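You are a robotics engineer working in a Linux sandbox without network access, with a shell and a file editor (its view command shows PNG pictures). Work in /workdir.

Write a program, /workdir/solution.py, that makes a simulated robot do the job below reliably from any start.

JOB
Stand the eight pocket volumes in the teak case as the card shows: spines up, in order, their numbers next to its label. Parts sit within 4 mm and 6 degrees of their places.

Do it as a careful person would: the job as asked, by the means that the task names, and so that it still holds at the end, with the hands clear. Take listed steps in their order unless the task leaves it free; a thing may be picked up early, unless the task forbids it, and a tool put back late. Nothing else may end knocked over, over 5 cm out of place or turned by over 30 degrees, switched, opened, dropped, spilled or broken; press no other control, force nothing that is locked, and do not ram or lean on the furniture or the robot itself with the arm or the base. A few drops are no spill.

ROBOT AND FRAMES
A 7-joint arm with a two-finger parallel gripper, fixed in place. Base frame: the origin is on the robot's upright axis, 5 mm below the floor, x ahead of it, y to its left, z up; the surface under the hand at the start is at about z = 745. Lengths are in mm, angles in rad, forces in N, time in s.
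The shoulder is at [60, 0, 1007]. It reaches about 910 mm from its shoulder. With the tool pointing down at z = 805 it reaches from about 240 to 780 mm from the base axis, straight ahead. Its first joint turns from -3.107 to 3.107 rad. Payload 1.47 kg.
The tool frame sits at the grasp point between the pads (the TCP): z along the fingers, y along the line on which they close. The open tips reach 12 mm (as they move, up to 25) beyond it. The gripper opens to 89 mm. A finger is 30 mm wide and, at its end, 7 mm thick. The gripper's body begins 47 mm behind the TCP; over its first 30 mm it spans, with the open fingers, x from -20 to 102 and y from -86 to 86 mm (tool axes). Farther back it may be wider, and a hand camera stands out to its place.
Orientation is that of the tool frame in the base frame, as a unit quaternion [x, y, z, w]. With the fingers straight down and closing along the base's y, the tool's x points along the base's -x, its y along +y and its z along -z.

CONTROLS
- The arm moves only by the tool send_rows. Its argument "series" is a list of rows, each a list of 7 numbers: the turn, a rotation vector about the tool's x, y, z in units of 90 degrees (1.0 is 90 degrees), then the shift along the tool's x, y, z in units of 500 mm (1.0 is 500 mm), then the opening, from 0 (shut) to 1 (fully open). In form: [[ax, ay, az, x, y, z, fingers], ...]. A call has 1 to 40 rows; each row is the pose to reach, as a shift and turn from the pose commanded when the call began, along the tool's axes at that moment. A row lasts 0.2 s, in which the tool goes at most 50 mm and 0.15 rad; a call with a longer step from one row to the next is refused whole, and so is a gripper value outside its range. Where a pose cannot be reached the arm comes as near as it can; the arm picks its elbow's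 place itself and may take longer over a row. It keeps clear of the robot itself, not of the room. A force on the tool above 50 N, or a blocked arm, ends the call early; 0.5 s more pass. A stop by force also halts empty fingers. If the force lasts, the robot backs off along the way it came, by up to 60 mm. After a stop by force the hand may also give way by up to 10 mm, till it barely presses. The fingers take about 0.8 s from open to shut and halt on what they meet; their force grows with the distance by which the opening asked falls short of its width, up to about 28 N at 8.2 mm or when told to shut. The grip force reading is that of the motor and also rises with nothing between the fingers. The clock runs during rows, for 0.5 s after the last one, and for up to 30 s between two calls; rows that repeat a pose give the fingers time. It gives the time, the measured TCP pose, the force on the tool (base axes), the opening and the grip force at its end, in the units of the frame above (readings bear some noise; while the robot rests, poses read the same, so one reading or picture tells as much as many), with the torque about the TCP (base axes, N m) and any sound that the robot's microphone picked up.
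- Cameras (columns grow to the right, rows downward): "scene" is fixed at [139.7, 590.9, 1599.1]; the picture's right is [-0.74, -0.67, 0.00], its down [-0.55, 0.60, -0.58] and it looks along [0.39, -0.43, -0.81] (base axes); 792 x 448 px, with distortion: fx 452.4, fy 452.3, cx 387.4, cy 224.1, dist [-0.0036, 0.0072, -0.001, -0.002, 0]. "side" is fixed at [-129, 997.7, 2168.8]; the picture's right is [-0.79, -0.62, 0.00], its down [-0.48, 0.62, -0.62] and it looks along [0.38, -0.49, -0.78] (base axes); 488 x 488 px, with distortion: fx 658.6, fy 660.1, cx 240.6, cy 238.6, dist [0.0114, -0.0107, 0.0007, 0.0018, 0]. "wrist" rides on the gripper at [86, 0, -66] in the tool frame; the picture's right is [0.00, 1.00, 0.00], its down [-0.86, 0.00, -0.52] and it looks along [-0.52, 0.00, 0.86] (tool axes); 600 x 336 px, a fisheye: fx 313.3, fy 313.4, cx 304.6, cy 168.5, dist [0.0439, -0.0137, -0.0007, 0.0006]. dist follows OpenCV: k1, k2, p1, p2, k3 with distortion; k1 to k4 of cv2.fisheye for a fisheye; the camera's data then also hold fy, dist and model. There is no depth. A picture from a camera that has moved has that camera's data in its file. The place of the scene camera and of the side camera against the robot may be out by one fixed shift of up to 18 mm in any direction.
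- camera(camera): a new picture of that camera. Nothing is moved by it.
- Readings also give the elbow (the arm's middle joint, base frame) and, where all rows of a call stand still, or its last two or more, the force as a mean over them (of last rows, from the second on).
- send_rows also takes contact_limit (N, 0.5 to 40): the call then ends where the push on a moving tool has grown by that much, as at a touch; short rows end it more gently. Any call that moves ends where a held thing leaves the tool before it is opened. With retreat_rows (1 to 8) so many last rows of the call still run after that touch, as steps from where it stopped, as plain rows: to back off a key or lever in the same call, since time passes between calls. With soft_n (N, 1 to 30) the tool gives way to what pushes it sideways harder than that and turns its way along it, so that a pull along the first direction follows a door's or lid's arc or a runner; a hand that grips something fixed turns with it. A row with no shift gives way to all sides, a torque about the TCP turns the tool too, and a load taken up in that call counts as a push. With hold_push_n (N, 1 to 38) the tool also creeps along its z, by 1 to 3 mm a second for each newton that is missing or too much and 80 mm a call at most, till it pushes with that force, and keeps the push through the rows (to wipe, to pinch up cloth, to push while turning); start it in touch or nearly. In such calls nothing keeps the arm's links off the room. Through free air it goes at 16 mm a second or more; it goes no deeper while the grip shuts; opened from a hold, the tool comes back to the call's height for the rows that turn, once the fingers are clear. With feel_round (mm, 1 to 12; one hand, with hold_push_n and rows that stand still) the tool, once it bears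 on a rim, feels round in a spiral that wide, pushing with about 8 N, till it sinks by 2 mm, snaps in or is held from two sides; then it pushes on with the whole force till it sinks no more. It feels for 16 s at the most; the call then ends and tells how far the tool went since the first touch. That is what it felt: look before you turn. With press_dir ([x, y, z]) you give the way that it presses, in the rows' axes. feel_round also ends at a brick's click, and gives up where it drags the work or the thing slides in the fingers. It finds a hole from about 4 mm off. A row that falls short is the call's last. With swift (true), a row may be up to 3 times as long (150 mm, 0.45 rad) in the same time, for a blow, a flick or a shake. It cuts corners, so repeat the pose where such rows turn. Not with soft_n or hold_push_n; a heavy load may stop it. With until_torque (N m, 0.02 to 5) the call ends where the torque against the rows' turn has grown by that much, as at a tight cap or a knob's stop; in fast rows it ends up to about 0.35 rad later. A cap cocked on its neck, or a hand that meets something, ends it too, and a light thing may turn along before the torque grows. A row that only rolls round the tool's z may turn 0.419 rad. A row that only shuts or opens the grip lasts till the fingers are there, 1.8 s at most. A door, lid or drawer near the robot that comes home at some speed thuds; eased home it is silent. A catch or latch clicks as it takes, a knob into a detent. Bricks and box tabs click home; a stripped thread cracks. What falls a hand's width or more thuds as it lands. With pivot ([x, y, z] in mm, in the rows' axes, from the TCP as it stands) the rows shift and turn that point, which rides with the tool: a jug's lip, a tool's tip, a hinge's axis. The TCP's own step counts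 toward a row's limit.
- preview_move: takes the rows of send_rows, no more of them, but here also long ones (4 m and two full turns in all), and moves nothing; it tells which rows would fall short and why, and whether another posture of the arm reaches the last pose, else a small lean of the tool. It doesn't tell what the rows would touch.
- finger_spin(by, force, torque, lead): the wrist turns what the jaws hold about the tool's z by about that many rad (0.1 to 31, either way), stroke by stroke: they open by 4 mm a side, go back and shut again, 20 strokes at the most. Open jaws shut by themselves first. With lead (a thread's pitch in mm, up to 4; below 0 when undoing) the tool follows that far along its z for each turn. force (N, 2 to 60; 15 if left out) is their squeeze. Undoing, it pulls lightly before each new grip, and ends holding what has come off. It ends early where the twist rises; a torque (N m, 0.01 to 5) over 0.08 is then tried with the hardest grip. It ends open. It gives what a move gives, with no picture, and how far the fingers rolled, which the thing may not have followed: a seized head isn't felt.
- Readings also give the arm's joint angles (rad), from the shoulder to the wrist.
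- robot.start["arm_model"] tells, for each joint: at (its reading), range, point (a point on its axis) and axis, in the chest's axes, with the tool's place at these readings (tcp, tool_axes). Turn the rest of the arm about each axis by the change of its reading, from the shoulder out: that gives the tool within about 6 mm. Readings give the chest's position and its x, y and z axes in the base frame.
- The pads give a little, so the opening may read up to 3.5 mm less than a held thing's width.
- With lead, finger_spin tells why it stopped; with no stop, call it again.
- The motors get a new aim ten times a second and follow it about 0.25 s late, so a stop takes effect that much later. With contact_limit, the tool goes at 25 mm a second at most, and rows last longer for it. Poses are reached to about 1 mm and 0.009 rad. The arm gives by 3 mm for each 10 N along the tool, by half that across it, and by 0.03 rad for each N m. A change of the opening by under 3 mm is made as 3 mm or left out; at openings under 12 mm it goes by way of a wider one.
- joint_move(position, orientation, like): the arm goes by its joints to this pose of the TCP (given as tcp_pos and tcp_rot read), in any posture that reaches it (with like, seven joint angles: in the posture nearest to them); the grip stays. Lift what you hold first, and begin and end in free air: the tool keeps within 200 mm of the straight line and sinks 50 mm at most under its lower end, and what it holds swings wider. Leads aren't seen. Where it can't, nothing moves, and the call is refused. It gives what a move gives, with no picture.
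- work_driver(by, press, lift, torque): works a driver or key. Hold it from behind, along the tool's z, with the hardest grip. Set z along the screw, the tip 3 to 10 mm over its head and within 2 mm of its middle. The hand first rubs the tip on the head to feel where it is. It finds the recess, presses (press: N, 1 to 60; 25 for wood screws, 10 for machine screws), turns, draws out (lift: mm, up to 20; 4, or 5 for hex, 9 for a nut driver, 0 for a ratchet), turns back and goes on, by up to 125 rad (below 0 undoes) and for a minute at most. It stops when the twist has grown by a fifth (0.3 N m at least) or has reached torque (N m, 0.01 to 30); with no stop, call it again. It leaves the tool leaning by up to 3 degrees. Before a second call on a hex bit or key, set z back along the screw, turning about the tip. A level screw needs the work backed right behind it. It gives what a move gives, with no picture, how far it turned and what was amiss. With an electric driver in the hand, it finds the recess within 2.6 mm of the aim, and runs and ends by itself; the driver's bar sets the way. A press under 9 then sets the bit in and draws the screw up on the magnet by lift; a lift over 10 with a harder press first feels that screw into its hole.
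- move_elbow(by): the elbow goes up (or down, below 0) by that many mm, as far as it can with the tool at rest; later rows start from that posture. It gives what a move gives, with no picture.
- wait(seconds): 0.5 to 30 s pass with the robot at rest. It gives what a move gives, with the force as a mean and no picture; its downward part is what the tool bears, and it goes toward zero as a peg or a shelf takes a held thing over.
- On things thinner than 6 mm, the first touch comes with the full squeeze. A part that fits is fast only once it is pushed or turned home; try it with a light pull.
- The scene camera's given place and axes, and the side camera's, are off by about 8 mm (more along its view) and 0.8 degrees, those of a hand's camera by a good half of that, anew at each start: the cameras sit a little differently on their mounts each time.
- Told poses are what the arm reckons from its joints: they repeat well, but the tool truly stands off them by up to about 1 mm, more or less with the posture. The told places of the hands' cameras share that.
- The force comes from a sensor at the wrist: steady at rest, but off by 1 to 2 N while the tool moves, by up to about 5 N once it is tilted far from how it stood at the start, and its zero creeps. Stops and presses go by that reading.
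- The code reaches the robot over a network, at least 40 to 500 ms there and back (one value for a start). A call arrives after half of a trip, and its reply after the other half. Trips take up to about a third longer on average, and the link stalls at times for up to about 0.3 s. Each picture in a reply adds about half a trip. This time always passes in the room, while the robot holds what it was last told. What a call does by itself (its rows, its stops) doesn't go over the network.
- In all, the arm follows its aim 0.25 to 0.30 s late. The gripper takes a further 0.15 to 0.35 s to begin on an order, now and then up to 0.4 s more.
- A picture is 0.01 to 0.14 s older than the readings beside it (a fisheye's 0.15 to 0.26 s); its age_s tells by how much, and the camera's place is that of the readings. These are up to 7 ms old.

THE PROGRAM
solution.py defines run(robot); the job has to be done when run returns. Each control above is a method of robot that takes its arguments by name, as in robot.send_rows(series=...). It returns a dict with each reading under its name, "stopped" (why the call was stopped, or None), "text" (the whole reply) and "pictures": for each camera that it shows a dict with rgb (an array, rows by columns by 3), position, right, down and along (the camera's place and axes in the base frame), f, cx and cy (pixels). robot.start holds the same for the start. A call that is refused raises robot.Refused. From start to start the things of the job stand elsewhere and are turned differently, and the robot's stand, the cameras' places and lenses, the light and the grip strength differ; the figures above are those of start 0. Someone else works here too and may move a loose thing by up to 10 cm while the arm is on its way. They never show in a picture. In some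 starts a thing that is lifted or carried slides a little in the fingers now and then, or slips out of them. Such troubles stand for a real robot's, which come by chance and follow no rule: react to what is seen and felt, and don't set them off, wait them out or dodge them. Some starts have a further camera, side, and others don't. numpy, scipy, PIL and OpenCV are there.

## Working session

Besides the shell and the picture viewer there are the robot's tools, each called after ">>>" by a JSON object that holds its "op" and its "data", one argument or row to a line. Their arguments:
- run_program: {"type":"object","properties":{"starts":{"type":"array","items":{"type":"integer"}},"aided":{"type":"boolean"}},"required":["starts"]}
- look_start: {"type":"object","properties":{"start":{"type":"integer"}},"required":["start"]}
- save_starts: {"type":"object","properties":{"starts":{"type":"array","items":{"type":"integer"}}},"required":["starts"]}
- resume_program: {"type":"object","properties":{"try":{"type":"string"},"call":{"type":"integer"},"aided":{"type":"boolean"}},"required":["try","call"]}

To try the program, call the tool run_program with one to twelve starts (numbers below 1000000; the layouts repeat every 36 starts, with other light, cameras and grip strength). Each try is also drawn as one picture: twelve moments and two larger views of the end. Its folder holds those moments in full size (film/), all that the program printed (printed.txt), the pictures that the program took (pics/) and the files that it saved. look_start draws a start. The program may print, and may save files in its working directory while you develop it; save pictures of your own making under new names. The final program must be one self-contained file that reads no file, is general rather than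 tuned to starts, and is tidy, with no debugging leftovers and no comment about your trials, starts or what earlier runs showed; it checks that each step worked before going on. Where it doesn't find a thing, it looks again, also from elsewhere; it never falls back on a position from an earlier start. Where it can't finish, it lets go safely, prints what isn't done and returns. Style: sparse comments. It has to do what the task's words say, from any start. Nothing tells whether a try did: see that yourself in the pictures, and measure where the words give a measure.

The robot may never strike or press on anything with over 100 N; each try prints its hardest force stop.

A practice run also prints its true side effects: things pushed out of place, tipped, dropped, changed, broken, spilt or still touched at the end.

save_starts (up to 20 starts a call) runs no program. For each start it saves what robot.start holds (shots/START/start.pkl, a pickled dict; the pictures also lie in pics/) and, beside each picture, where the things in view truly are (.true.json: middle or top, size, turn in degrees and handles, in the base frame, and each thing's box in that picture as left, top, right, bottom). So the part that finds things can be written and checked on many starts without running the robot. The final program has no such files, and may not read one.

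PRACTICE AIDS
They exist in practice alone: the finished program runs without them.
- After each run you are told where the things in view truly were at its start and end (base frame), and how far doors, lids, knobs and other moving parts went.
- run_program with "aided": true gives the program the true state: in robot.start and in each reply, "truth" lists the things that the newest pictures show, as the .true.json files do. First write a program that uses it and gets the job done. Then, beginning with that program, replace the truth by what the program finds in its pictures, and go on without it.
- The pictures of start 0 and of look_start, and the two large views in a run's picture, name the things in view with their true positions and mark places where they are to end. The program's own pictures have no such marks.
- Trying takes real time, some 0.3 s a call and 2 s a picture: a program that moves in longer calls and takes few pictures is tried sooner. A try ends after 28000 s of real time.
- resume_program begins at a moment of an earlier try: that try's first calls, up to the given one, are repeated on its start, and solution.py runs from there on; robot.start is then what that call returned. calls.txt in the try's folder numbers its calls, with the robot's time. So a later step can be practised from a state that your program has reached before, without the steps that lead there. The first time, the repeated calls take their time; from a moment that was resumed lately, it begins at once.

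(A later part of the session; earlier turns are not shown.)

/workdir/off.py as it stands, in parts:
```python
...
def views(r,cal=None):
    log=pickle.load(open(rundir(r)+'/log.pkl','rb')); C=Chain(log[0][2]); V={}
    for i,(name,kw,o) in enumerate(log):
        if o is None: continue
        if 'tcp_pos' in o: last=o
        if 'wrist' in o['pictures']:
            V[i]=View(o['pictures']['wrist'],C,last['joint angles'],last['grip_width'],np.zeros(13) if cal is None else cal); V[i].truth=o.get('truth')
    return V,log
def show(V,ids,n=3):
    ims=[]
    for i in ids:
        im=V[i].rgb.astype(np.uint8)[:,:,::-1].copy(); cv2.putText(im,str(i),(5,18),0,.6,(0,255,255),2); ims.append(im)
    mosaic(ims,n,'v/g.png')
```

```bash
cd /workdir && cat src/c_arm.py src/d_job.py
```

```text
class Arm:
    """Moves by absolute tool poses and takes wrist pictures."""

    def __init__(self, robot):
        self.robot = robot
        self.chain = Chain(robot.start)
        self.calibration = np.zeros(13)
        self.reply = robot.start
        self.pose = self.measured()
        self.opening = self.width

    @property
    def width(self):
        return self.reply["grip_width"]

    @property
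    def joints(self):
        return np.array(self.reply["joint angles"])

    @property
    def force(self):
        return np.array(self.reply["ft_force"])

    def measured(self):
        return pose(self.reply["tcp_pos"], Rotation.from_quat(self.reply["tcp_rot"]).as_rotvec())

    def arrived(self, reply, goal):
        self.reply = reply
        miss = as_six(inv(goal) @ self.measured())
        there = not reply["stopped"] and norm(miss[:3]) < 12 and norm(miss[3:]) < 0.08
        self.pose = goal if there else self.measured()
        return there

    def move(self, *goals, opening=None, step=25.0, hold=0, **options):
        """Straight lines through the goals; opening may be one value or one for each goal."""
        openings = np.broadcast_to(self.opening if opening is None else opening, len(goals))
        path, last = [], self.pose
        for goal, width in zip(goals, openings):
            six = as_six(inv(last) @ goal)
            count = int(max(norm(six[:3]) / step, norm(six[3:]) / min(0.13, step / 150)) + 1)
            path += [(last @ nudge(six * (k + 1) / count), width) for k in range(count)]
            last = goal
        path += path[-1:] * hold
        for first in range(0, len(path), 40):
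            part = path[first:first + 40]
            rows = []
            for T, width in part:
                six = as_six(inv(self.pose) @ T)
                rows.append(np.r_[six[3:] / (np.pi / 2), six[:3] / 500, np.clip(width / FULL_OPEN, 0, 1)].tolist())
            reply = self.robot.send_rows(series=rows, **options)
            self.opening = float(part[-1][1])
            if not self.arrived(reply, part[-1][0]):
                return False
        return True

    def fingers(self, opening, hold=1):
        return self.move(self.pose, opening=opening, hold=hold)

    def rise(self, height, **options):
        return self.move(self.in_reach(shift(z=height) @ self.pose), **options)

    def in_reach(self, T, pivot=None, spare=6.0):
        """T, leaned away from the robot about the pivot just as far as it takes to be reached."""
        pivot = T[:3, 3] if pivot is None else pivot
        axis = unit(np.cross(pivot - self.chain.shoulder, UP))
        for angle in np.arange(0, 0.9, 0.01):
            leaned = pose(pivot, axis * angle) @ pose(-pivot) @ T
            if self.chain.slack(leaned) >= spare:
                return leaned
        raise Trouble("out of reach")

    def travel(self, goal, splits=2):
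        """Goes by the joints through free air, by way of a raised midpoint where the path would sag."""
        q = self.chain.posture(goal)
        if q is None:
            raise Trouble("no posture for a pose")
        middle = self.chain.forward((q + self.joints) / 2)[0]
        sag = min(goal[2, 3], self.pose[2, 3]) - middle[2, 3]
        if sag > 6 and splits:
            self.travel(self.in_reach(shift(z=sag + 3) @ middle), splits - 1)
            return self.travel(goal, splits - 1)
        try:
            reply = self.robot.joint_move(position=goal[:3, 3].tolist(), like=q.tolist(),
                                          orientation=Rotation.from_matrix(goal[:3, :3]).as_quat().tolist())
        except self.robot.Refused as refusal:
            raise Trouble(str(refusal)) from refusal
        if not self.arrived(reply, goal):
            raise Trouble(f"stopped on the way ({reply['stopped']})")

    def look(self):
        time.sleep(0.4)
        picture = self.robot.camera(camera="wrist")["pictures"]["wrist"]
        return View(picture, self.chain, self.joints, self.width, self.calibration)

    def view_pose(self, target, distance, swing=0.0, slant=0.0):
        """A tool pose whose camera faces the target, from above or slanted over the fingers."""
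        lens = pose(target) @ turn(z=self.chain.bearing(target) + swing) @ turn(x=np.pi) @ turn(y=-slant)
        return self.in_reach(lens @ shift(z=-distance) @ turn(y=LENS_TILT) @ pose(-LENS), np.array(target), 15)

    def look_at(self, target, distance, swing=0.0, slant=0.0):
        self.travel(self.view_pose(target, distance, swing, slant))
        if self.width < FULL_OPEN - 3:
            self.fingers(FULL_OPEN, 0)
        return self.look()


DEPTH = 22.0
AT_RIM = RIM - FLOOR + 6
OVER_ROW = HEIGHT + 14


def grip_pose(n, flip, lean, depth=DEPTH):
    """The tool in the frame of volume n."""
    return shift(z=-depth) @ turn(z=flip * np.pi / 2) @ turn(x=np.pi) @ turn(y=lean) @ shift(z=-tip_reach(THICK[n]))


def rolled(T, angle, pivot):
    return T @ pose(pivot, (0, angle, 0)) @ pose(-np.array(pivot))


class Scene:
    """Where the case and the volumes were last seen, and the looks that find them."""

    def __init__(self, arm, start):
        self.arm, self.chain = arm, arm.chain
        eye, along = (np.array(start["pictures"]["scene"][key]) for key in ("position", "along"))
        self.bearing = self.chain.bearing(eye + along * (TABLE_GUESS + RIM - eye[2]) / along[2])
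        self.table = TABLE_GUESS
        self.case = None
        self.books = {}
        self.views, self.records = [], []

    def boxes(self, but=None, margin=0.5):
        return [book_box(n, T, margin) for n, T in self.books.items() if n != but]

    def spot(self, swing, radius):
        point = apply(pose(self.chain.shoulder, (0, 0, self.bearing + swing)), (radius, 0, 0))
        return np.r_[point[:2], self.table + HEIGHT]

    def set_case(self, T):
        flipped = self.case is not None and T[:3, 0] @ self.case[:3, 0] < 0
        self.case = T @ turn(z=np.pi * flipped)

    def take_in(self, view):
        """Notes all that the picture shows, and gives it as records for the calibration."""
        self.views.append(view)
        spines = find_spines(view, self.table + HEIGHT + STAND_FLOOR - 3)
        records = [(view, n, T, sightings) for n, (T, sightings) in spines.items() if T[2, 2] > 0.98]
        self.books.update({n: T for _, n, T, _ in records})
        found = find_case(view, self.table + RIM, self.boxes())
        if found and len(found[1]) >= 40:
            self.set_case(found[0])
            T, quality, sightings = track_case(view, self.case, 10, self.boxes(), (2.5, 1.5))
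            if quality > 0.8:
                records.append((view, "case", T, sightings))
        dbg('seen', [r[1] for r in records], found and (found[0][:3, 3].round(), len(found[1])))
        return records

    def sweep(self, done):
        records = []
        for swing, radius in ((-0.5, 540), (0.5, 580), (0, 520), (0.6, 740), (0.9, 560), (-0.85, 480), (0, 380),
                              (0.25, 700), (-0.3, 700), (0.7, 380), (-0.6, 380), (1.2, 600), (-1.2, 560)):
            records += self.take_in(self.arm.look_at(self.spot(swing, radius), 380))
            if done(records):
                break
        return records

    def survey(self):
        arm = self.arm
        arm.rise(max(0, self.table + 330 - arm.pose[2, 3]), step=45)
        self.records = self.sweep(lambda records: len({record[1] for record in records}) == 9)
        if self.case is None:
            raise Trouble("the case is not to be seen")
        for swing, slant in ((-1.6, 0.3), (0, -0.25), (1.6, 0.3), (0, 0.45)):
            self.records += self.take_in(arm.look_at(self.case[:3, 3], 300, swing, slant))
        if sum(record[1] == "case" for record in self.records) < 3:
            raise Trouble("the case is not seen clearly")
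        self.recalibrate()
        for view, name, T, sightings in self.records:
            if name == "case":
                self.case = levelled(fit(view, sightings, T, (20, 20, 20, 0.002, 0.002, 0.2)))
            else:
                self.books[name] = fit(view, sightings, levelled(T), LOOSE)
        self.table = self.case[2, 3] - RIM
        self.find_label()
        dbg('case', as_six(self.case).round(3))

    def recalibrate(self):
        calibration, error = calibrate(self.records)
        dbg('cal', calibration.round(4), round(error, 2))
        if error > 2.0:
            raise Trouble("the pictures disagree")
        self.arm.calibration = calibration
        for view in self.views:
            view.correct(calibration)

    def find_label(self):
        def evidence():
            recent = [view for view in self.views if track_case(view, self.case, 1, self.boxes(), (2.5,))[1] > 0.6]
            return sum(label_evidence(view, self.case, self.boxes()) for view in recent)

        near = np.sign(apply(inv(self.case), self.chain.shoulder)[1])
        for side, slant in ((near, 0.55), (-near, 0.55), (near, 0.7), (-near, 0.7)):
            if abs(evidence()) > 0.6:
                break
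            wall = apply(self.case, (0, side * (INNER[1] + WALL), 0))
            swing = np.angle(np.exp(1j * (heading(self.case) + side * np.pi / 2 - self.chain.bearing(wall))))
            self.take_in(self.arm.look_at(wall, 400, np.clip(swing, -2.6, 2.6), slant))
        dbg('label', evidence())
        if abs(evidence()) < 0.3:
            raise Trouble("the label is not to be seen")
        if evidence() < 0:
            self.case = self.case @ turn(z=np.pi)

    def seek(self, n, near):
        """Looks for volume n where it was last known, then all over the table."""
        self.books.pop(n, None)
        if near is not None:
            for swing, slant in ((0, 0), (1.2, 0.35)):
                self.take_in(self.arm.look_at(np.r_[near[:2], self.table + HEIGHT], 300, swing, slant))
                if n in self.books:
                    return
        self.sweep(lambda records: n in self.books)
        if n not in self.books:
            raise Hopeless(f"volume {n} is not to be found")

    def follow_case(self, view, boxes=()):
        """Measures the case and the volumes in it anew; False if the case is not where it was."""
        inside = {n: T for n, T in self.books.items() if np.all(np.abs((inv(self.case) @ T)[:2, 3]) < INNER)}
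        for search in (2.5, 6):
            T, quality, sightings = track_case(view, self.case, 0.7, self.boxes() + list(boxes), (search, 2, 1.5))
            dbg('  case', round(quality, 2), len(sightings), as_six(inv(self.case) @ T)[[0, 1, 2, 5]].round(3))
            if quality > 0.75:
                break
        else:
            return False
        self.case = T
        for n, guess in inside.items():
            T, quality, _ = track_spine(view, n, levelled(guess), LOOSE, view.fingers + list(boxes))
            if quality > 0.8:
                self.books[n] = T
        return True

    def regain_case(self, boxes_in_tool):
        """Finds a case that was moved, with the tool upright so that a volume may stay in the fingers."""
        was = self.case
        for swing in (0, -1.3, 1.3):
            self.arm.travel(self.arm.view_pose(was[:3, 3], 440, swing, 0.45))
            view = self.arm.look()
            inside = [n for n, T in self.books.items() if np.all(np.abs((inv(was) @ T)[:2, 3]) < INNER)]
            spines = find_spines(view, self.table + HEIGHT + FLOOR)
            self.books.update({n: T for n, (T, _) in spines.items() if n in self.books})
            boxes = self.boxes() + [(view.tool @ T, half) for T, half in boxes_in_tool]
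            found = find_case(view, self.table + RIM, boxes)
            dbg('regain', found and found[0][:3, 3].round())
            if found and norm(found[0][:3, 3] - was[:3, 3]) < 180:
                self.set_case(found[0])
                self.books.update({n: self.case @ inv(was) @ self.books[n] for n in inside if n not in spines})
                return
        raise Trouble("the case is not where it was")


class Job:
    """Fills the case from its far end, each volume pressing the row together before it is let go."""

    def __init__(self, robot):
        self.arm = Arm(robot)
        self.chain = self.arm.chain
        self.scene = Scene(self.arm, robot.start)
        self.order, self.far = [], 1
        self.done = []
        self.held = None
        self.hand = self.hand_bias = self.taken_from = self.lost_at = None
        self.aim = np.zeros(2)

    def slot(self, n):
        before = self.order[:self.order.index(n)]
        return self.far * (INNER[0] - sum(THICK[k] for k in before) - THICK[n] / 2)

    def in_case(self, x, lift=0.0, y=0.0):
        return self.scene.case @ shift(x, y, FLOOR + HEIGHT - RIM + lift)

    def offset(self, n):
        """How volume n stands off its place."""
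        return as_six(inv(self.in_case(self.slot(n))) @ self.scene.books[n])

    def furthest(self, x, lift, grip):
        """x, or the nearest place short of it that the arm reaches with the volume upright."""
        while self.chain.slack(self.in_case(x, lift) @ grip) < 5 and self.far * x > -INNER[0]:
            x -= self.far
        return x

    def choose_grip(self, n, book):
        """The grip, and the angle by which a distant volume has to be tipped towards the robot."""
        toward = np.sign(apply(inv(book), self.chain.shoulder)[0])
        options = []
        for flip, lean in itertools.product((-1, 1), np.radians(np.arange(-15, 26, 5))):
            grip = grip_pose(n, flip, lean)
            entry = self.furthest(self.slot(n) - self.far * 10, AT_RIM, grip)
            short = abs(self.slot(n) - self.far * 10 - entry) + 99 * (self.chain.slack(self.in_case(entry, AT_RIM) @ grip) < 5)
            for roll in np.radians(np.arange(0, 33, 2)):
                tool = rolled(book, toward * roll, (0, 0, -DEPTH)) @ grip
                if self.chain.slack(shift(z=DEPTH) @ tool) > 5:
                    ends = [self.chain.posture(self.arm.in_reach(T)) for T in (tool, self.in_case(entry, AT_RIM) @ grip)]
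                    if all(q is not None for q in ends):
                        twist = max(abs(q[6]) + abs(q[2]) for q in ends)
                        options.append((abs(lean) + 1.5 * roll + 0.01 * short + 0.01 * twist, flip, lean, toward * roll))
                    break
        if not options:
            raise Hopeless(f"volume {n} is out of reach")
        _, flip, lean, roll = min(options)
        dbg('grip', flip, round(np.degrees(lean)), round(np.degrees(roll)))
        return grip_pose(n, flip, lean), roll

    def approach(self, n):
        """Hovers over volume n and measures it: its pose, the grip, the tipping angle and the arm's drift."""
        arm, scene = self.arm, self.scene
        if n not in scene.books:
            scene.seek(n, self.lost_at)
        for _ in range(4):
            was = levelled(scene.books[n])
            grip, roll = self.choose_grip(n, was)
            arm.travel(arm.in_reach(shift(z=DEPTH + 48) @ rolled(was, roll, (0, 0, -DEPTH)) @ grip @ shift(x=8)))
            arm.fingers(THICK[n] + 18 + 50 * abs(roll), 0)
            view = arm.look()
            book, quality, _ = track_spine(view, n, was, LOOSE)
            dbg('pick', n, round(quality, 2), read_number(view, book), as_six(inv(was) @ book).round(3), round(book[2, 3] - scene.table, 1))
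            if quality < 0.8 or read_number(view, book) not in (n, None):
                scene.seek(n, was[:3, 3])
                continue
            scene.books[n] = book
            if norm(book[:3, 3] - was[:3, 3]) < 6:
                pitch = np.arcsin(book[2, 1])
                return levelled(book) @ turn(x=pitch * (abs(pitch) > 0.025)), grip, roll, arm.pose @ inv(view.tool)
        raise Trouble(f"volume {n} is not seen clearly")

    def measure_held(self, view):
        """The held volume's pose in the tool's frame, and its sightings."""
        spread = (2, 10, 10, 0.15, 0.003, 0.03)
        for sink, pitch in itertools.product((0, 9), (0, 0.15, -0.15, 0.3, -0.3)):
            guess = view.tool @ self.hand @ shift(z=-sink) @ turn(x=pitch)
            T, quality, sightings = track_spine(view, self.held, guess, spread, [], (7, 4, 2, 1.5))
            dbg('  held', round(quality, 2), len(sightings), as_six(inv(view.tool @ self.hand) @ T).round(3))
            if quality > 0.72 and len(sightings) >= 12:
                return inv(view.tool) @ T, sightings
        raise Trouble(f"volume {self.held} is not seen in the fingers")

    def gripping(self):
        return self.held is not None and abs(self.arm.width - THICK[self.held]) < 6

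    def pick(self, n):
        arm, scene = self.arm, self.scene
        book, grip, roll, drift = self.approach(n)
        astride = drift @ rolled(book, roll, (0, 0, -DEPTH)) @ grip
        if not (arm.move(arm.in_reach(shift(z=DEPTH + 14) @ astride, spare=1), step=12, contact_limit=8)
                and arm.move(astride, step=4, contact_limit=6)):
            raise Trouble(f"the fingers met something at volume {n}")
        if roll:
            edge = (np.sign(roll) * THICK[n] / 2, 0, -HEIGHT)
            tipped = drift @ rolled(book, roll, edge) @ grip
            arm.fingers(THICK[n] + 5 + DEPTH * abs(roll), 0)
            arm.move(tipped, step=3, contact_limit=10)
        arm.fingers(0, 2)
        self.held, self.hand, self.taken_from = n, inv(grip), book
        self.aim, self.hand_bias = np.zeros(2), np.zeros(6)
        del scene.books[n]
        if not self.gripping():
            raise Trouble(f"volume {n} is not in the fingers")
        view = arm.look()
        hand, sightings = self.measure_held(view)
        if not roll and all(record[1] != "held" for record in scene.records):
            scene.records.append((view, "held", self.hand, sightings))
            scene.views.append(view)
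            scene.recalibrate()
            hand = self.measure_held(view)[0]
        if not roll and book[2, 1] == 0:
            self.hand_bias[3] = np.clip((view.tool @ hand)[2, 1], -0.01, 0.01)
        self.lift(scene.table + FLOOR + HEIGHT + OVER_ROW - book[2, 3] + 25 * abs(roll))

    def lift(self, height):
        arm = self.arm
        foot = apply(arm.pose @ self.hand, (0, 0, -HEIGHT))
        path = [arm.in_reach(shift(z=z) @ arm.pose, foot + z * UP, 3) for z in np.linspace(0, height, 7)[1:]]
        if not (arm.move(*path, step=8) and self.gripping()):
            raise Trouble(f"volume {self.held} did not come up")

    def hover(self, x):
        """Carries the held volume over the case and measures both; gives the arm's drift."""
        arm, scene = self.arm, self.scene
        for _ in range(2):
            over = self.in_case(x, OVER_ROW + 4)
            tool = over @ inv(self.hand)
            arm.travel(arm.in_reach(pose(35 * unit(tool[:3, 0] * (1, 1, 0))) @ tool, apply(over, (0, 0, -HEIGHT))))
            if not self.gripping():
                raise Trouble(f"volume {self.held} slipped out")
            view = arm.look()
            slid = as_six(inv(self.hand) @ self.measure_held(view)[0]) - self.hand_bias
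            self.hand = self.hand @ nudge(slid * (1, 1, 1, 1, 0, 0.5))
            if scene.follow_case(view, [book_box(self.held, view.tool @ self.hand, 1.5)]):
                return arm.pose @ inv(view.tool)
            scene.regain_case([book_box(self.held, self.hand, 2)])
        raise Trouble("the case is not seen clearly")

    def place(self):
        arm, n, far = self.arm, self.held, self.far
        slot, last = self.slot(n), n == self.order[-1]
        drift = self.hover(self.furthest(slot - far * 14, AT_RIM, inv(self.hand)))
        grip = inv(self.hand)

        def tool(x, lift):
            return drift @ self.in_case(x + self.aim[0], lift, self.aim[1]) @ grip

        behind = max(0.0, -far * self.offset(self.done[-1])[0]) if self.done else 0.0
        room = far * slot + INNER[0] - THICK[n] / 2 - behind
        entry = self.furthest(slot - far * (behind + (10 if last else min(10, room / 2))), AT_RIM, grip)
        tips = apply(grip, [(x, 0, tip_reach(THICK[n])) for x in (-15, 15)])
        lift = 2.0 + (-tips[:, 2].min() - CROWN if self.done else 0)
        arm.move(arm.in_reach(tool(entry, OVER_ROW), apply(self.in_case(entry, OVER_ROW), (0, 0, -HEIGHT))), step=15)
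        if not arm.move(tool(entry, AT_RIM), step=5, contact_limit=6):
            raise Trouble(f"volume {n} met something over the case")
        if last:
            arm.move(tool(slot + far * 0.5, AT_RIM), step=3, hold=1, contact_limit=12)
            down = [tool(slot - far, AT_RIM), tool(slot - far, AT_RIM - 14), tool(slot - far * 1.7, lift)]
        else:
            down = [tool(entry, AT_RIM - 14), tool(entry, lift)]
        before = arm.reply
        if not arm.move(*down, step=4, contact_limit=8 if last else 5):
            self.learn_from_touch(before)
            raise Trouble(f"volume {n} caught on the way in")
        if not last:
            arm.move(tool(self.furthest(slot + far * 2, lift, grip), lift), step=3, hold=2, contact_limit=14)
            arm.move(tool(self.furthest(slot + far * 2, lift, grip) - far * 2.2, lift), step=3, hold=1)
        self.scene.books[n] = shift(z=-lift) @ inv(drift) @ arm.pose @ self.hand
        arm.fingers(THICK[n] + 4, 2)
        self.held = None
        self.done.append(n)
        self.inspect()

    def learn_from_touch(self, before):
        """Shifts the aim away from the end of the volume that caught."""
        twist = (np.array(self.arm.reply["ft_torque"]) - before["ft_torque"]) @ self.scene.case[:3, 0]
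        dbg('  twist', twist)
        if abs(twist) > 0.04:
            self.aim[1] -= np.sign(twist) * 1.0
        elif self.held == self.order[-1]:
            self.aim[0] += self.far * 0.7

    def inspect(self):
        """Looks into the case and keeps only those volumes as done that stand properly."""
        arm, scene = self.arm, self.scene
        up = arm.in_reach(shift(z=30) @ arm.pose)
        arm.move(up, arm.in_reach(shift(z=45) @ up @ shift(x=35)), opening=(arm.opening, 60), hold=1)
        view = arm.look()
        if not scene.follow_case(view):
            scene.regain_case([])
        dbg('  row', [self.offset(n)[0].round(1).item() for n in self.done], self.offset(self.done[-1]).round(3))

    def step(self):
        """Does the next thing; False once the job is done."""
        if not self.order:
            self.scene.survey()
            self.far = 1 if apply(inv(self.scene.case), self.chain.shoulder)[0] < 0 else -1
            self.order = sorted(THICK)[::self.far]
        elif self.held:
            self.place()
        elif len(self.done) < len(self.order):
            self.pick(self.order[len(self.done)])
        else:
            return False
        return True

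    def recover(self):
        arm = self.arm
        if self.held and not self.gripping():
            self.lost_at, self.held = arm.pose[:3, 3], None
            if arm.width > 5:
                arm.fingers(arm.width + 8)
        lowest = apply(arm.pose @ self.hand, (0, 0, -HEIGHT)) if self.held else apply(arm.pose, (0, 0, 60))
        arm.rise(max(0, self.scene.table + FLOOR + OVER_ROW - lowest[2]), step=10)


def run(robot):
    job = Job(robot)
    troubles = 0
    while troubles < 14:
        try:
            if not job.step():
                break
        except Hopeless as reason:
            print("Giving up:", reason)
            break
        except Trouble as trouble:
            print("Retrying:", trouble)
            troubles += 1
            job.recover()
    missing = [n for n in THICK if n not in job.done]
    print(f"Not done: volumes {sorted(missing)} are not in place." if missing else "All eight volumes stand in the case.")
```

```bash
cd /workdir && cat mk.py dbg.py ed.py st.py off.py tr.py sh.py
```

```text
import glob,sys,re
s=''.join(open(f).read() for f in sorted(glob.glob('src/[a-y]_*.py')))
s=s.rstrip('\n')+'\n\n\n# The print on the eight spines, 8 to 1 as on the card: a grey JPEG with one pixel to the millimetre.\nSPINE_ART = """\n'+open('art.txt').read()+'\n"""\nSPINES = load_spines()\n'
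open('main.py','w').write(s+'dbg=print\n')
if sys.argv[1:]: open('solution.py','w').write(s+'dbg=print\n'+''.join(open(f).read() for f in sys.argv[1:]))
else: open('solution.py','w').write(re.sub(r'(?m)^ *dbg\(.*\n','',s))


import pickle as _pk
np.set_printoptions(suppress=True, linewidth=170)
_run = run
class _Spy:
    def __init__(s, r):
        s._r = r; s.start = r.start; s.Refused = r.Refused; s.log = [('start', {}, r.start)]; s.n = 0
    def __getattr__(s, name):
        def call(**kw):
            s.n += 1
            try:
                o = getattr(s._r, name)(**kw)
            except s.Refused as e:
                print(f'#{s.n} {name} REFUSED {e}'); s.log.append((name, kw, None)); raise
            s.log.append((name, kw, o))
            if 'tcp_pos' in o:
                print(f"#{s.n} {name[:4]} t{o['t']} {o['tcp_pos']} F{[round(x, 1) for x in o.get('mean force', o['ft_force'])]} T{o['ft_torque']} g{o['grip_width']}/{o['gripper_force']}".replace(', ', ','), (o['stopped'] or '')[:90], *[f'{k}={v}' for k, v in o.items() if k not in s.start and not k.startswith(('joints allow', 'stopped', 'mean'))])
            else:
                print(f'#{s.n} {name}')
            return o
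        return call
def run(robot):
    spy = _Spy(robot)
    try:
        _run(spy)
    except Exception:
        import traceback; print('CRASH', traceback.format_exc()[-700:])
    finally:
        _pk.dump(spy.log, open('log.pkl', 'wb'))
        print(' ' * 1500)
def ed(f,*pairs):
    s=open(f).read()
    for a,b in zip(pairs[::2],pairs[1::2]):
        assert s.count(a)==1,(s.count(a),a)
        s=s.replace(a,b)
    open(f,'w').write(s)
# summary of runs: troubles and outcome
import sys,glob,re
for r in range(int(sys.argv[1]),int(sys.argv[-1])+1):
    for d in glob.glob(f'runs/{r:03d}_*'):
        L=open(d+'/printed.txt').read().splitlines(); out=[]; n='';b=''
        for l in L:
            if l.startswith('#'): n=l.split()[0]
            if l.startswith('pick'): b=l.split()[1]
            if l.startswith(('Retry','Giving','Not done','All eight','CRASH','regain','flat')) or 'Error' in l: out.append(n+' '+l.replace('Retrying: ','')[:75])
            m=re.match(r'  held \S+ \d+ \[(.*)\]',l)
            if m:
                v=[float(x) for x in m.group(1).split()]
                if abs(v[2])>2 or abs(v[1])>2 or abs(v[3])>.02: out.append(f'slid{b}({v[1]:.0f},{v[2]:.0f},{v[3]:.2f})')
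        row=[l for l in L if l.startswith('  row')]
        print(d[5:],'|',' | '.join(out),'|',row[-1][6:row[-1].index(']')+1] if row else '')
import pickle,glob
from main import *
from sh import grid as mosaic
np.set_printoptions(precision=4,suppress=True,linewidth=170)
def rundir(r): return glob.glob(f'runs/{r:03d}_*')[0]
def views(r,cal=None):
    log=pickle.load(open(rundir(r)+'/log.pkl','rb')); C=Chain(log[0][2]); V={}
    for i,(name,kw,o) in enumerate(log):
        if o is None: continue
        if 'tcp_pos' in o: last=o
        if 'wrist' in o['pictures']:
            V[i]=View(o['pictures']['wrist'],C,last['joint angles'],last['grip_width'],np.zeros(13) if cal is None else cal); V[i].truth=o.get('truth')
    return V,log
def show(V,ids,n=3):
    ims=[]
    for i in ids:
        im=V[i].rgb.astype(np.uint8)[:,:,::-1].copy(); cv2.putText(im,str(i),(5,18),0,.6,(0,255,255),2); ims.append(im)
    mosaic(ims,n,'v/g.png')
import json,glob
def truth(s):
    out={}
    for f in glob.glob(f'shots/{s}/pics/*.true.json'):
        for t in json.load(open(f))['things']:
            out[(t['name'],tuple(t['centre']))]=t
    return list(out.values())
if __name__=='__main__':
  import numpy as np
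  for s in range(36):
    T=truth(s)
    c=[t for t in T if 'case' in t['name']][0]
    b=[t for t in T if 'volume' in t['name']]
    st=[t for t in T if 'stand' in t['name']]
    o=[t['name'] for t in T if t not in b+st+[c]]
    I=lambda v:[int(x) for x in v]
    print(s,'case',I(c['centre']),I(c['size']),int(c['yaw']),'| st',[(I(t['centre'][:2]),int(t['yaw'])) for t in st],I(st[0]['size']) if st else '', '| b',I(b[0]['size'][1:]),sorted(int(t['size'][0]) for t in b),int(sum(t['size'][0] for t in b)),'r',int(min(np.hypot(*t['centre'][:2]) for t in b)),int(max(np.hypot(*t['centre'][:2]) for t in b)),set(t['tilt'] for t in b),o)
import sys,glob,cv2,numpy as np
def grid(ims,n,out):
    h=max(i.shape[0] for i in ims);w=max(i.shape[1] for i in ims)
    ims=[cv2.copyMakeBorder(i,0,h-i.shape[0],0,w-i.shape[1],0) for i in ims]
    while len(ims)%n: ims.append(ims[0]*0)
    cv2.imwrite(out,np.vstack([np.hstack(ims[i:i+n]) for i in range(0,len(ims),n)]))
if __name__=='__main__':
    fs=sorted(glob.glob(sys.argv[1]+'/pics/*.png'))
    idx=eval(sys.argv[2]); ims=[]
    for i in idx:
        im=cv2.imread(fs[i]); cv2.putText(im,fs[i].split('/')[-1][:-4],(5,15),0,.5,(0,255,255),1); ims.append(im)
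    grid(ims,int(sys.argv[3]) if len(sys.argv)>3 else 3,'v/g.png')
```

```bash
cd /workdir && ls runs runs/007*/ && grep -v '^#' runs/007*/printed.txt | cut -c1-150 | head -120
```

```text
runs:
003_start0
004_start22
005_start0
006_start0
007_start0

runs/007_start0/:
calls.txt
film
film.png
log.pkl
pics
printed.txt
solution.py
seen [4, 2, 8, 5] (array([478., 129., 822.]), 34)
seen [7, 3, 1, 6] (array([756., 361., 823.]), 36)
seen [4, 3, 'case'] (array([464., 154., 822.]), 60)
seen [6, 'case'] (array([474., 143., 822.]), 59)
seen [7, 2, 5, 1, 8, 'case'] (array([464., 153., 824.]), 63)
seen ['case'] (array([454., 141., 821.]), 57)
seen [2, 7, 5, 1, 'case'] (array([463., 152., 821.]), 60)
cal [ 8.8108  0.5181 -1.7549 -0.009   0.0027 -0.005   0.0001  0.0009 -0.0009 -0.0002  0.0002  0.0002 -0.0002] 0.22
label 0.8390173521552602
case [463.89  142.212 823.962   0.      0.      0.328]
grip 1 0 0
pick 1 0.98 1 [-1.033 -0.891 -1.105  0.001  0.     0.006] 115.6
  held 0.93 22 [ 0.525  0.014  0.162  0.007 -0.     0.   ]
cal [ 8.1978  0.6181 -1.8066 -0.0087  0.0044 -0.0051  0.0001  0.0009 -0.0013 -0.0001  0.0006  0.0002 -0.0005] 0.23
  held 0.93 22 [ 0.092 -0.036  0.218  0.007 -0.     0.001]
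  held 0.94 24 [-0.121 -0.272 -4.648 -0.    -0.    -0.001]
  case 0.89 37 [ 0.38  -0.747  0.042 -0.001]
  case 1.0 35 [-0.134  0.324 -0.267  0.002]
  row [0.2] [ 0.167 -0.04  -0.039  0.004 -0.    -0.002]
grip -1 0 0
pick 2 0.93 2 [-0.14   0.347 -0.277  0.005  0.     0.009] 115.1
  held 0.87 20 [ 0.385  0.751 -0.116  0.009  0.    -0.001]
  held 0.8 20 [ 0.364  0.709 -0.106  0.008  0.    -0.001]
  case 0.91 35 [-0.259  0.618  0.034 -0.   ]
  case 0.97 37 [ 0.224 -0.177  0.287 -0.001]
  row [0.7, -0.8] [-0.802  0.848 -0.523  0.004  0.    -0.005]
grip 1 0 0
pick 3 0.95 3 [ 0.162  0.059  0.125 -0.003  0.    -0.005] 115.1
  held 0.92 21 [-0.005  0.059  0.527 -0.003  0.     0.002]
  held 0.9 21 [-0.055  0.043  0.519 -0.003  0.     0.   ]
  case 0.0 18 [-0.349 -0.681 -0.239 -0.   ]
  case 0.0 18 [-0.348 -0.682 -0.238 -0.   ]
regain None
regain None
regain None
Retrying: the case is not where it was
  held 0.9 21 [-0.085 -0.166 -3.976 -0.009 -0.    -0.002]
  case 1.0 19 [ 0.001 -0.836 -0.269 -0.   ]
  case 1.0 26 [-0.327  0.004 -0.088  0.004]
  row [0.4, 0.5, 0.5] [ 0.458  0.046 -0.237  0.002 -0.    -0.005]
grip 1 0 0
pick 4 0.91 4 [ 0.246 -0.783 -0.946 -0.002 -0.     0.033] 115.2
  held 0.81 17 [-0.027  0.021 -0.376  0.001  0.    -0.002]
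  held 0.82 21 [-0.028  0.063 -0.314  0.002  0.    -0.001]
  case 1.0 19 [ 0.351  0.638 -0.161 -0.003]
  case 0.96 27 [-0.49  -0.121 -0.22   0.004]
  row [0.5, 0.6, 0.6, -0.2] [-0.159 -0.781  0.576  0.003 -0.    -0.004]
grip 1 0 0
pick 5 0.97 5 [ 0.185 -0.271 -0.889 -0.004  0.    -0.001] 115.2
  held 0.92 19 [-0.201 -0.405 -0.337 -0.006  0.     0.   ]
  held 0.91 19 [-0.179 -0.359 -0.256 -0.005 -0.    -0.001]
  case 0.95 20 [-0.027  0.647 -0.192 -0.003]
  case 0.96 25 [ 0.215 -0.848 -0.307  0.008]
  row [0.4, 0.5, 0.4, 0.1, -0.2] [-0.244 -0.491  0.218 -0.001  0.    -0.01 ]
grip 1 0 0
pick 6 0.98 6 [-1.431 -1.362 -2.84  -0.002 -0.     0.002] 115.5
  held 0.93 21 [-0.109  0.11  -0.001  0.001 -0.     0.003]
  held 0.92 21 [-0.154  0.071 -0.024 -0.     0.     0.001]
  case 0.0 5 [-0.  0.  0.  0.]
  case 0.0 5 [-0.  0.  0.  0.]
regain None
regain None
regain None
Retrying: the case is not where it was
  held 0.93 23 [-0.016 -0.213 -5.773 -0.011 -0.    -0.001]
  case 0.0 3 [-0.  0.  0.  0.]
  case 0.0 3 [-0.  0.  0.  0.]
regain None
regain None
regain None
Retrying: the case is not where it was
  held 0.92 23 [ 0.006 -0.218 -3.915 -0.009 -0.    -0.   ]
  case 0.0 3 [-0.  0.  0.  0.]
  case 0.0 3 [-0.  0.  0.  0.]
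regain None
regain None
regain None
Retrying: the case is not where it was
  held 0.92 23 [-0.    -0.003 -0.006 -0.003 -0.    -0.   ]
  case 0.0 3 [-0.  0.  0.  0.]
  case 0.0 3 [-0.  0.  0.  0.]
regain None
regain None
regain None
Retrying: the case is not where it was
  held 0.93 25 [ 0.002 -0.255 -4.757 -0.011 -0.    -0.   ]
  case 1.0 11 [ 0.106  0.308  0.001 -0.003]
  case 0.95 22 [-0.519 -0.484  0.049 -0.007]
  row [0.7, 0.7, 0.6, 0.7, 0.4, -0.2] [-0.193  0.145  0.711  0.001  0.     0.007]
grip -1 0 0
pick 7 0.92 7 [ 0.981  0.648 -1.784  0.004  0.     0.001] 115.3
  held 0.84 20 [ 0.271 -0.026 -0.332  0.009 -0.     0.005]
  held 0.81 20 [ 0.26  -0.035 -0.318  0.009 -0.     0.002]
  case 1.0 15 [ 0.503  0.977 -0.088 -0.001]
  case 0.96 24 [ 0.119  0.187 -0.204  0.   ]
  row [0.5, 0.7, 0.7, 0.8, 0.4, 0.1, -0.1] [-0.147 -0.492  0.524  0.006 -0.     0.001]
grip 1 0 0
pick 8 0.98 8 [ 0.495 -0.878 -0.551 -0.    -0.     0.008] 115.3
  held 0.95 21 [-0.369 -0.46   0.606 -0.002  0.     0.002]
Retrying: volume 8 did not come up
seen [8] None
grip 1 0 0
pick 8 0.98 8 [ 0.069 -0.105  0.17   0.001  0.     0.001] 115.4
  held 0.95 21 [-0.207 -0.17  -0.319  0.001 -0.     0.002]
  held 0.95 23 [-0.262 -0.129 -4.149  0.004  0.    -0.   ]
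  case 0.0 6 [ 0.  0.  0. -0.]
  case 0.0 6 [ 0.  0.  0. -0.]
regain None
regain None
regain None
Retrying: the case is not where it was
  held 0.95 23 [-0.002 -0.007 -0.011 -0.    -0.    -0.   ]
  case 0.0 6 [ 0.  0.  0. -0.]
  case 0.0 6 [ 0.  0.  0. -0.]
regain None
regain [468. 129. 823.]
  held 0.95 23 [-0.008 -0.002 -0.006 -0.    -0.    -0.   ]
  case 0.0 6 [-0.  0.  0. -0.]
  case 0.0 6 [-0.  0.  0. -0.]
regain None
```

View /workdir/start0/pics/000_scene.png

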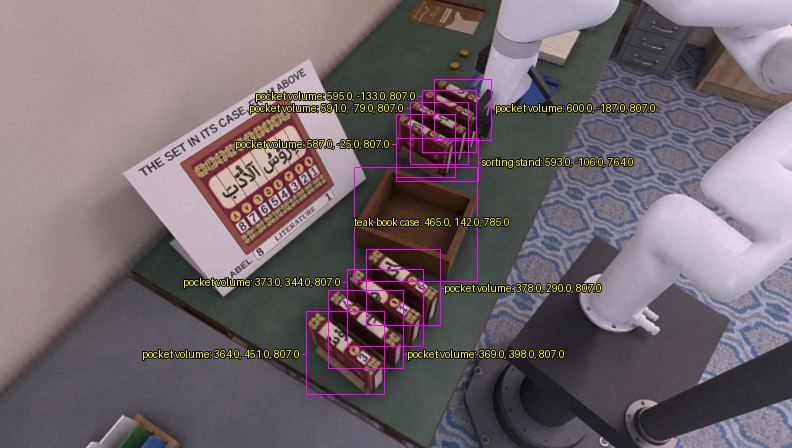

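```bash
cd /workdir && grep -B1 -E '^  (held|case)' runs/007*/printed.txt | grep -E '^#[0-9]+ camera' | tr '\n' ' '; python3 -c "
from off import *
V,log=views(7); print(list(V))
"
```

```text
#22 camera #25 camera #33 camera #40 camera #43 camera #51 camera #58 camera #61 camera #70 camera #78 camera #85 camera #88 camera #96 camera #103 camera #106 camera #114 camera #121 camera #124 camera #133 camera #142 camera #151 camera #160 camera #168 camera #175 camera #178 camera #186 camera #193 camera #205 camera #208 camera #217 camera #223 camera #232 camera #238 camera #245 camera #251 camera #258 camera #267 camera #276 camera #285 camera #291 camera [0, 3, 5, 7, 9, 11, 13, 15, 18, 22, 25, 33, 36, 40, 43, 51, 54, 58, 61, 63, 65, 67, 70, 78, 81, 85, 88, 96, 99, 103, 106, 114, 117, 121, 124, 126, 128, 130, 133, 135, 137, 139, 142, 144, 146, 148, 151, 153, 155, 157, 160, 168, 171, 175, 178, 186, 189, 193, 198, 201, 205, 208, 210, 212, 214, 217, 219, 221, 223, 225, 227, 229, 232, 234, 236, 238, 240, 242, 245, 247, 249, 251, 253, 255, 258, 260, 262, 264, 267, 269, 271, 273, 276, 278, 280, 282, 285, 287, 289, 291, 293, 295]
```

```bash
cd /workdir && python3 -c "
from off import *
V,log=views(7); show(V,[25,61,124,178,186,208],2)
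"
```

```text
(no output)
```

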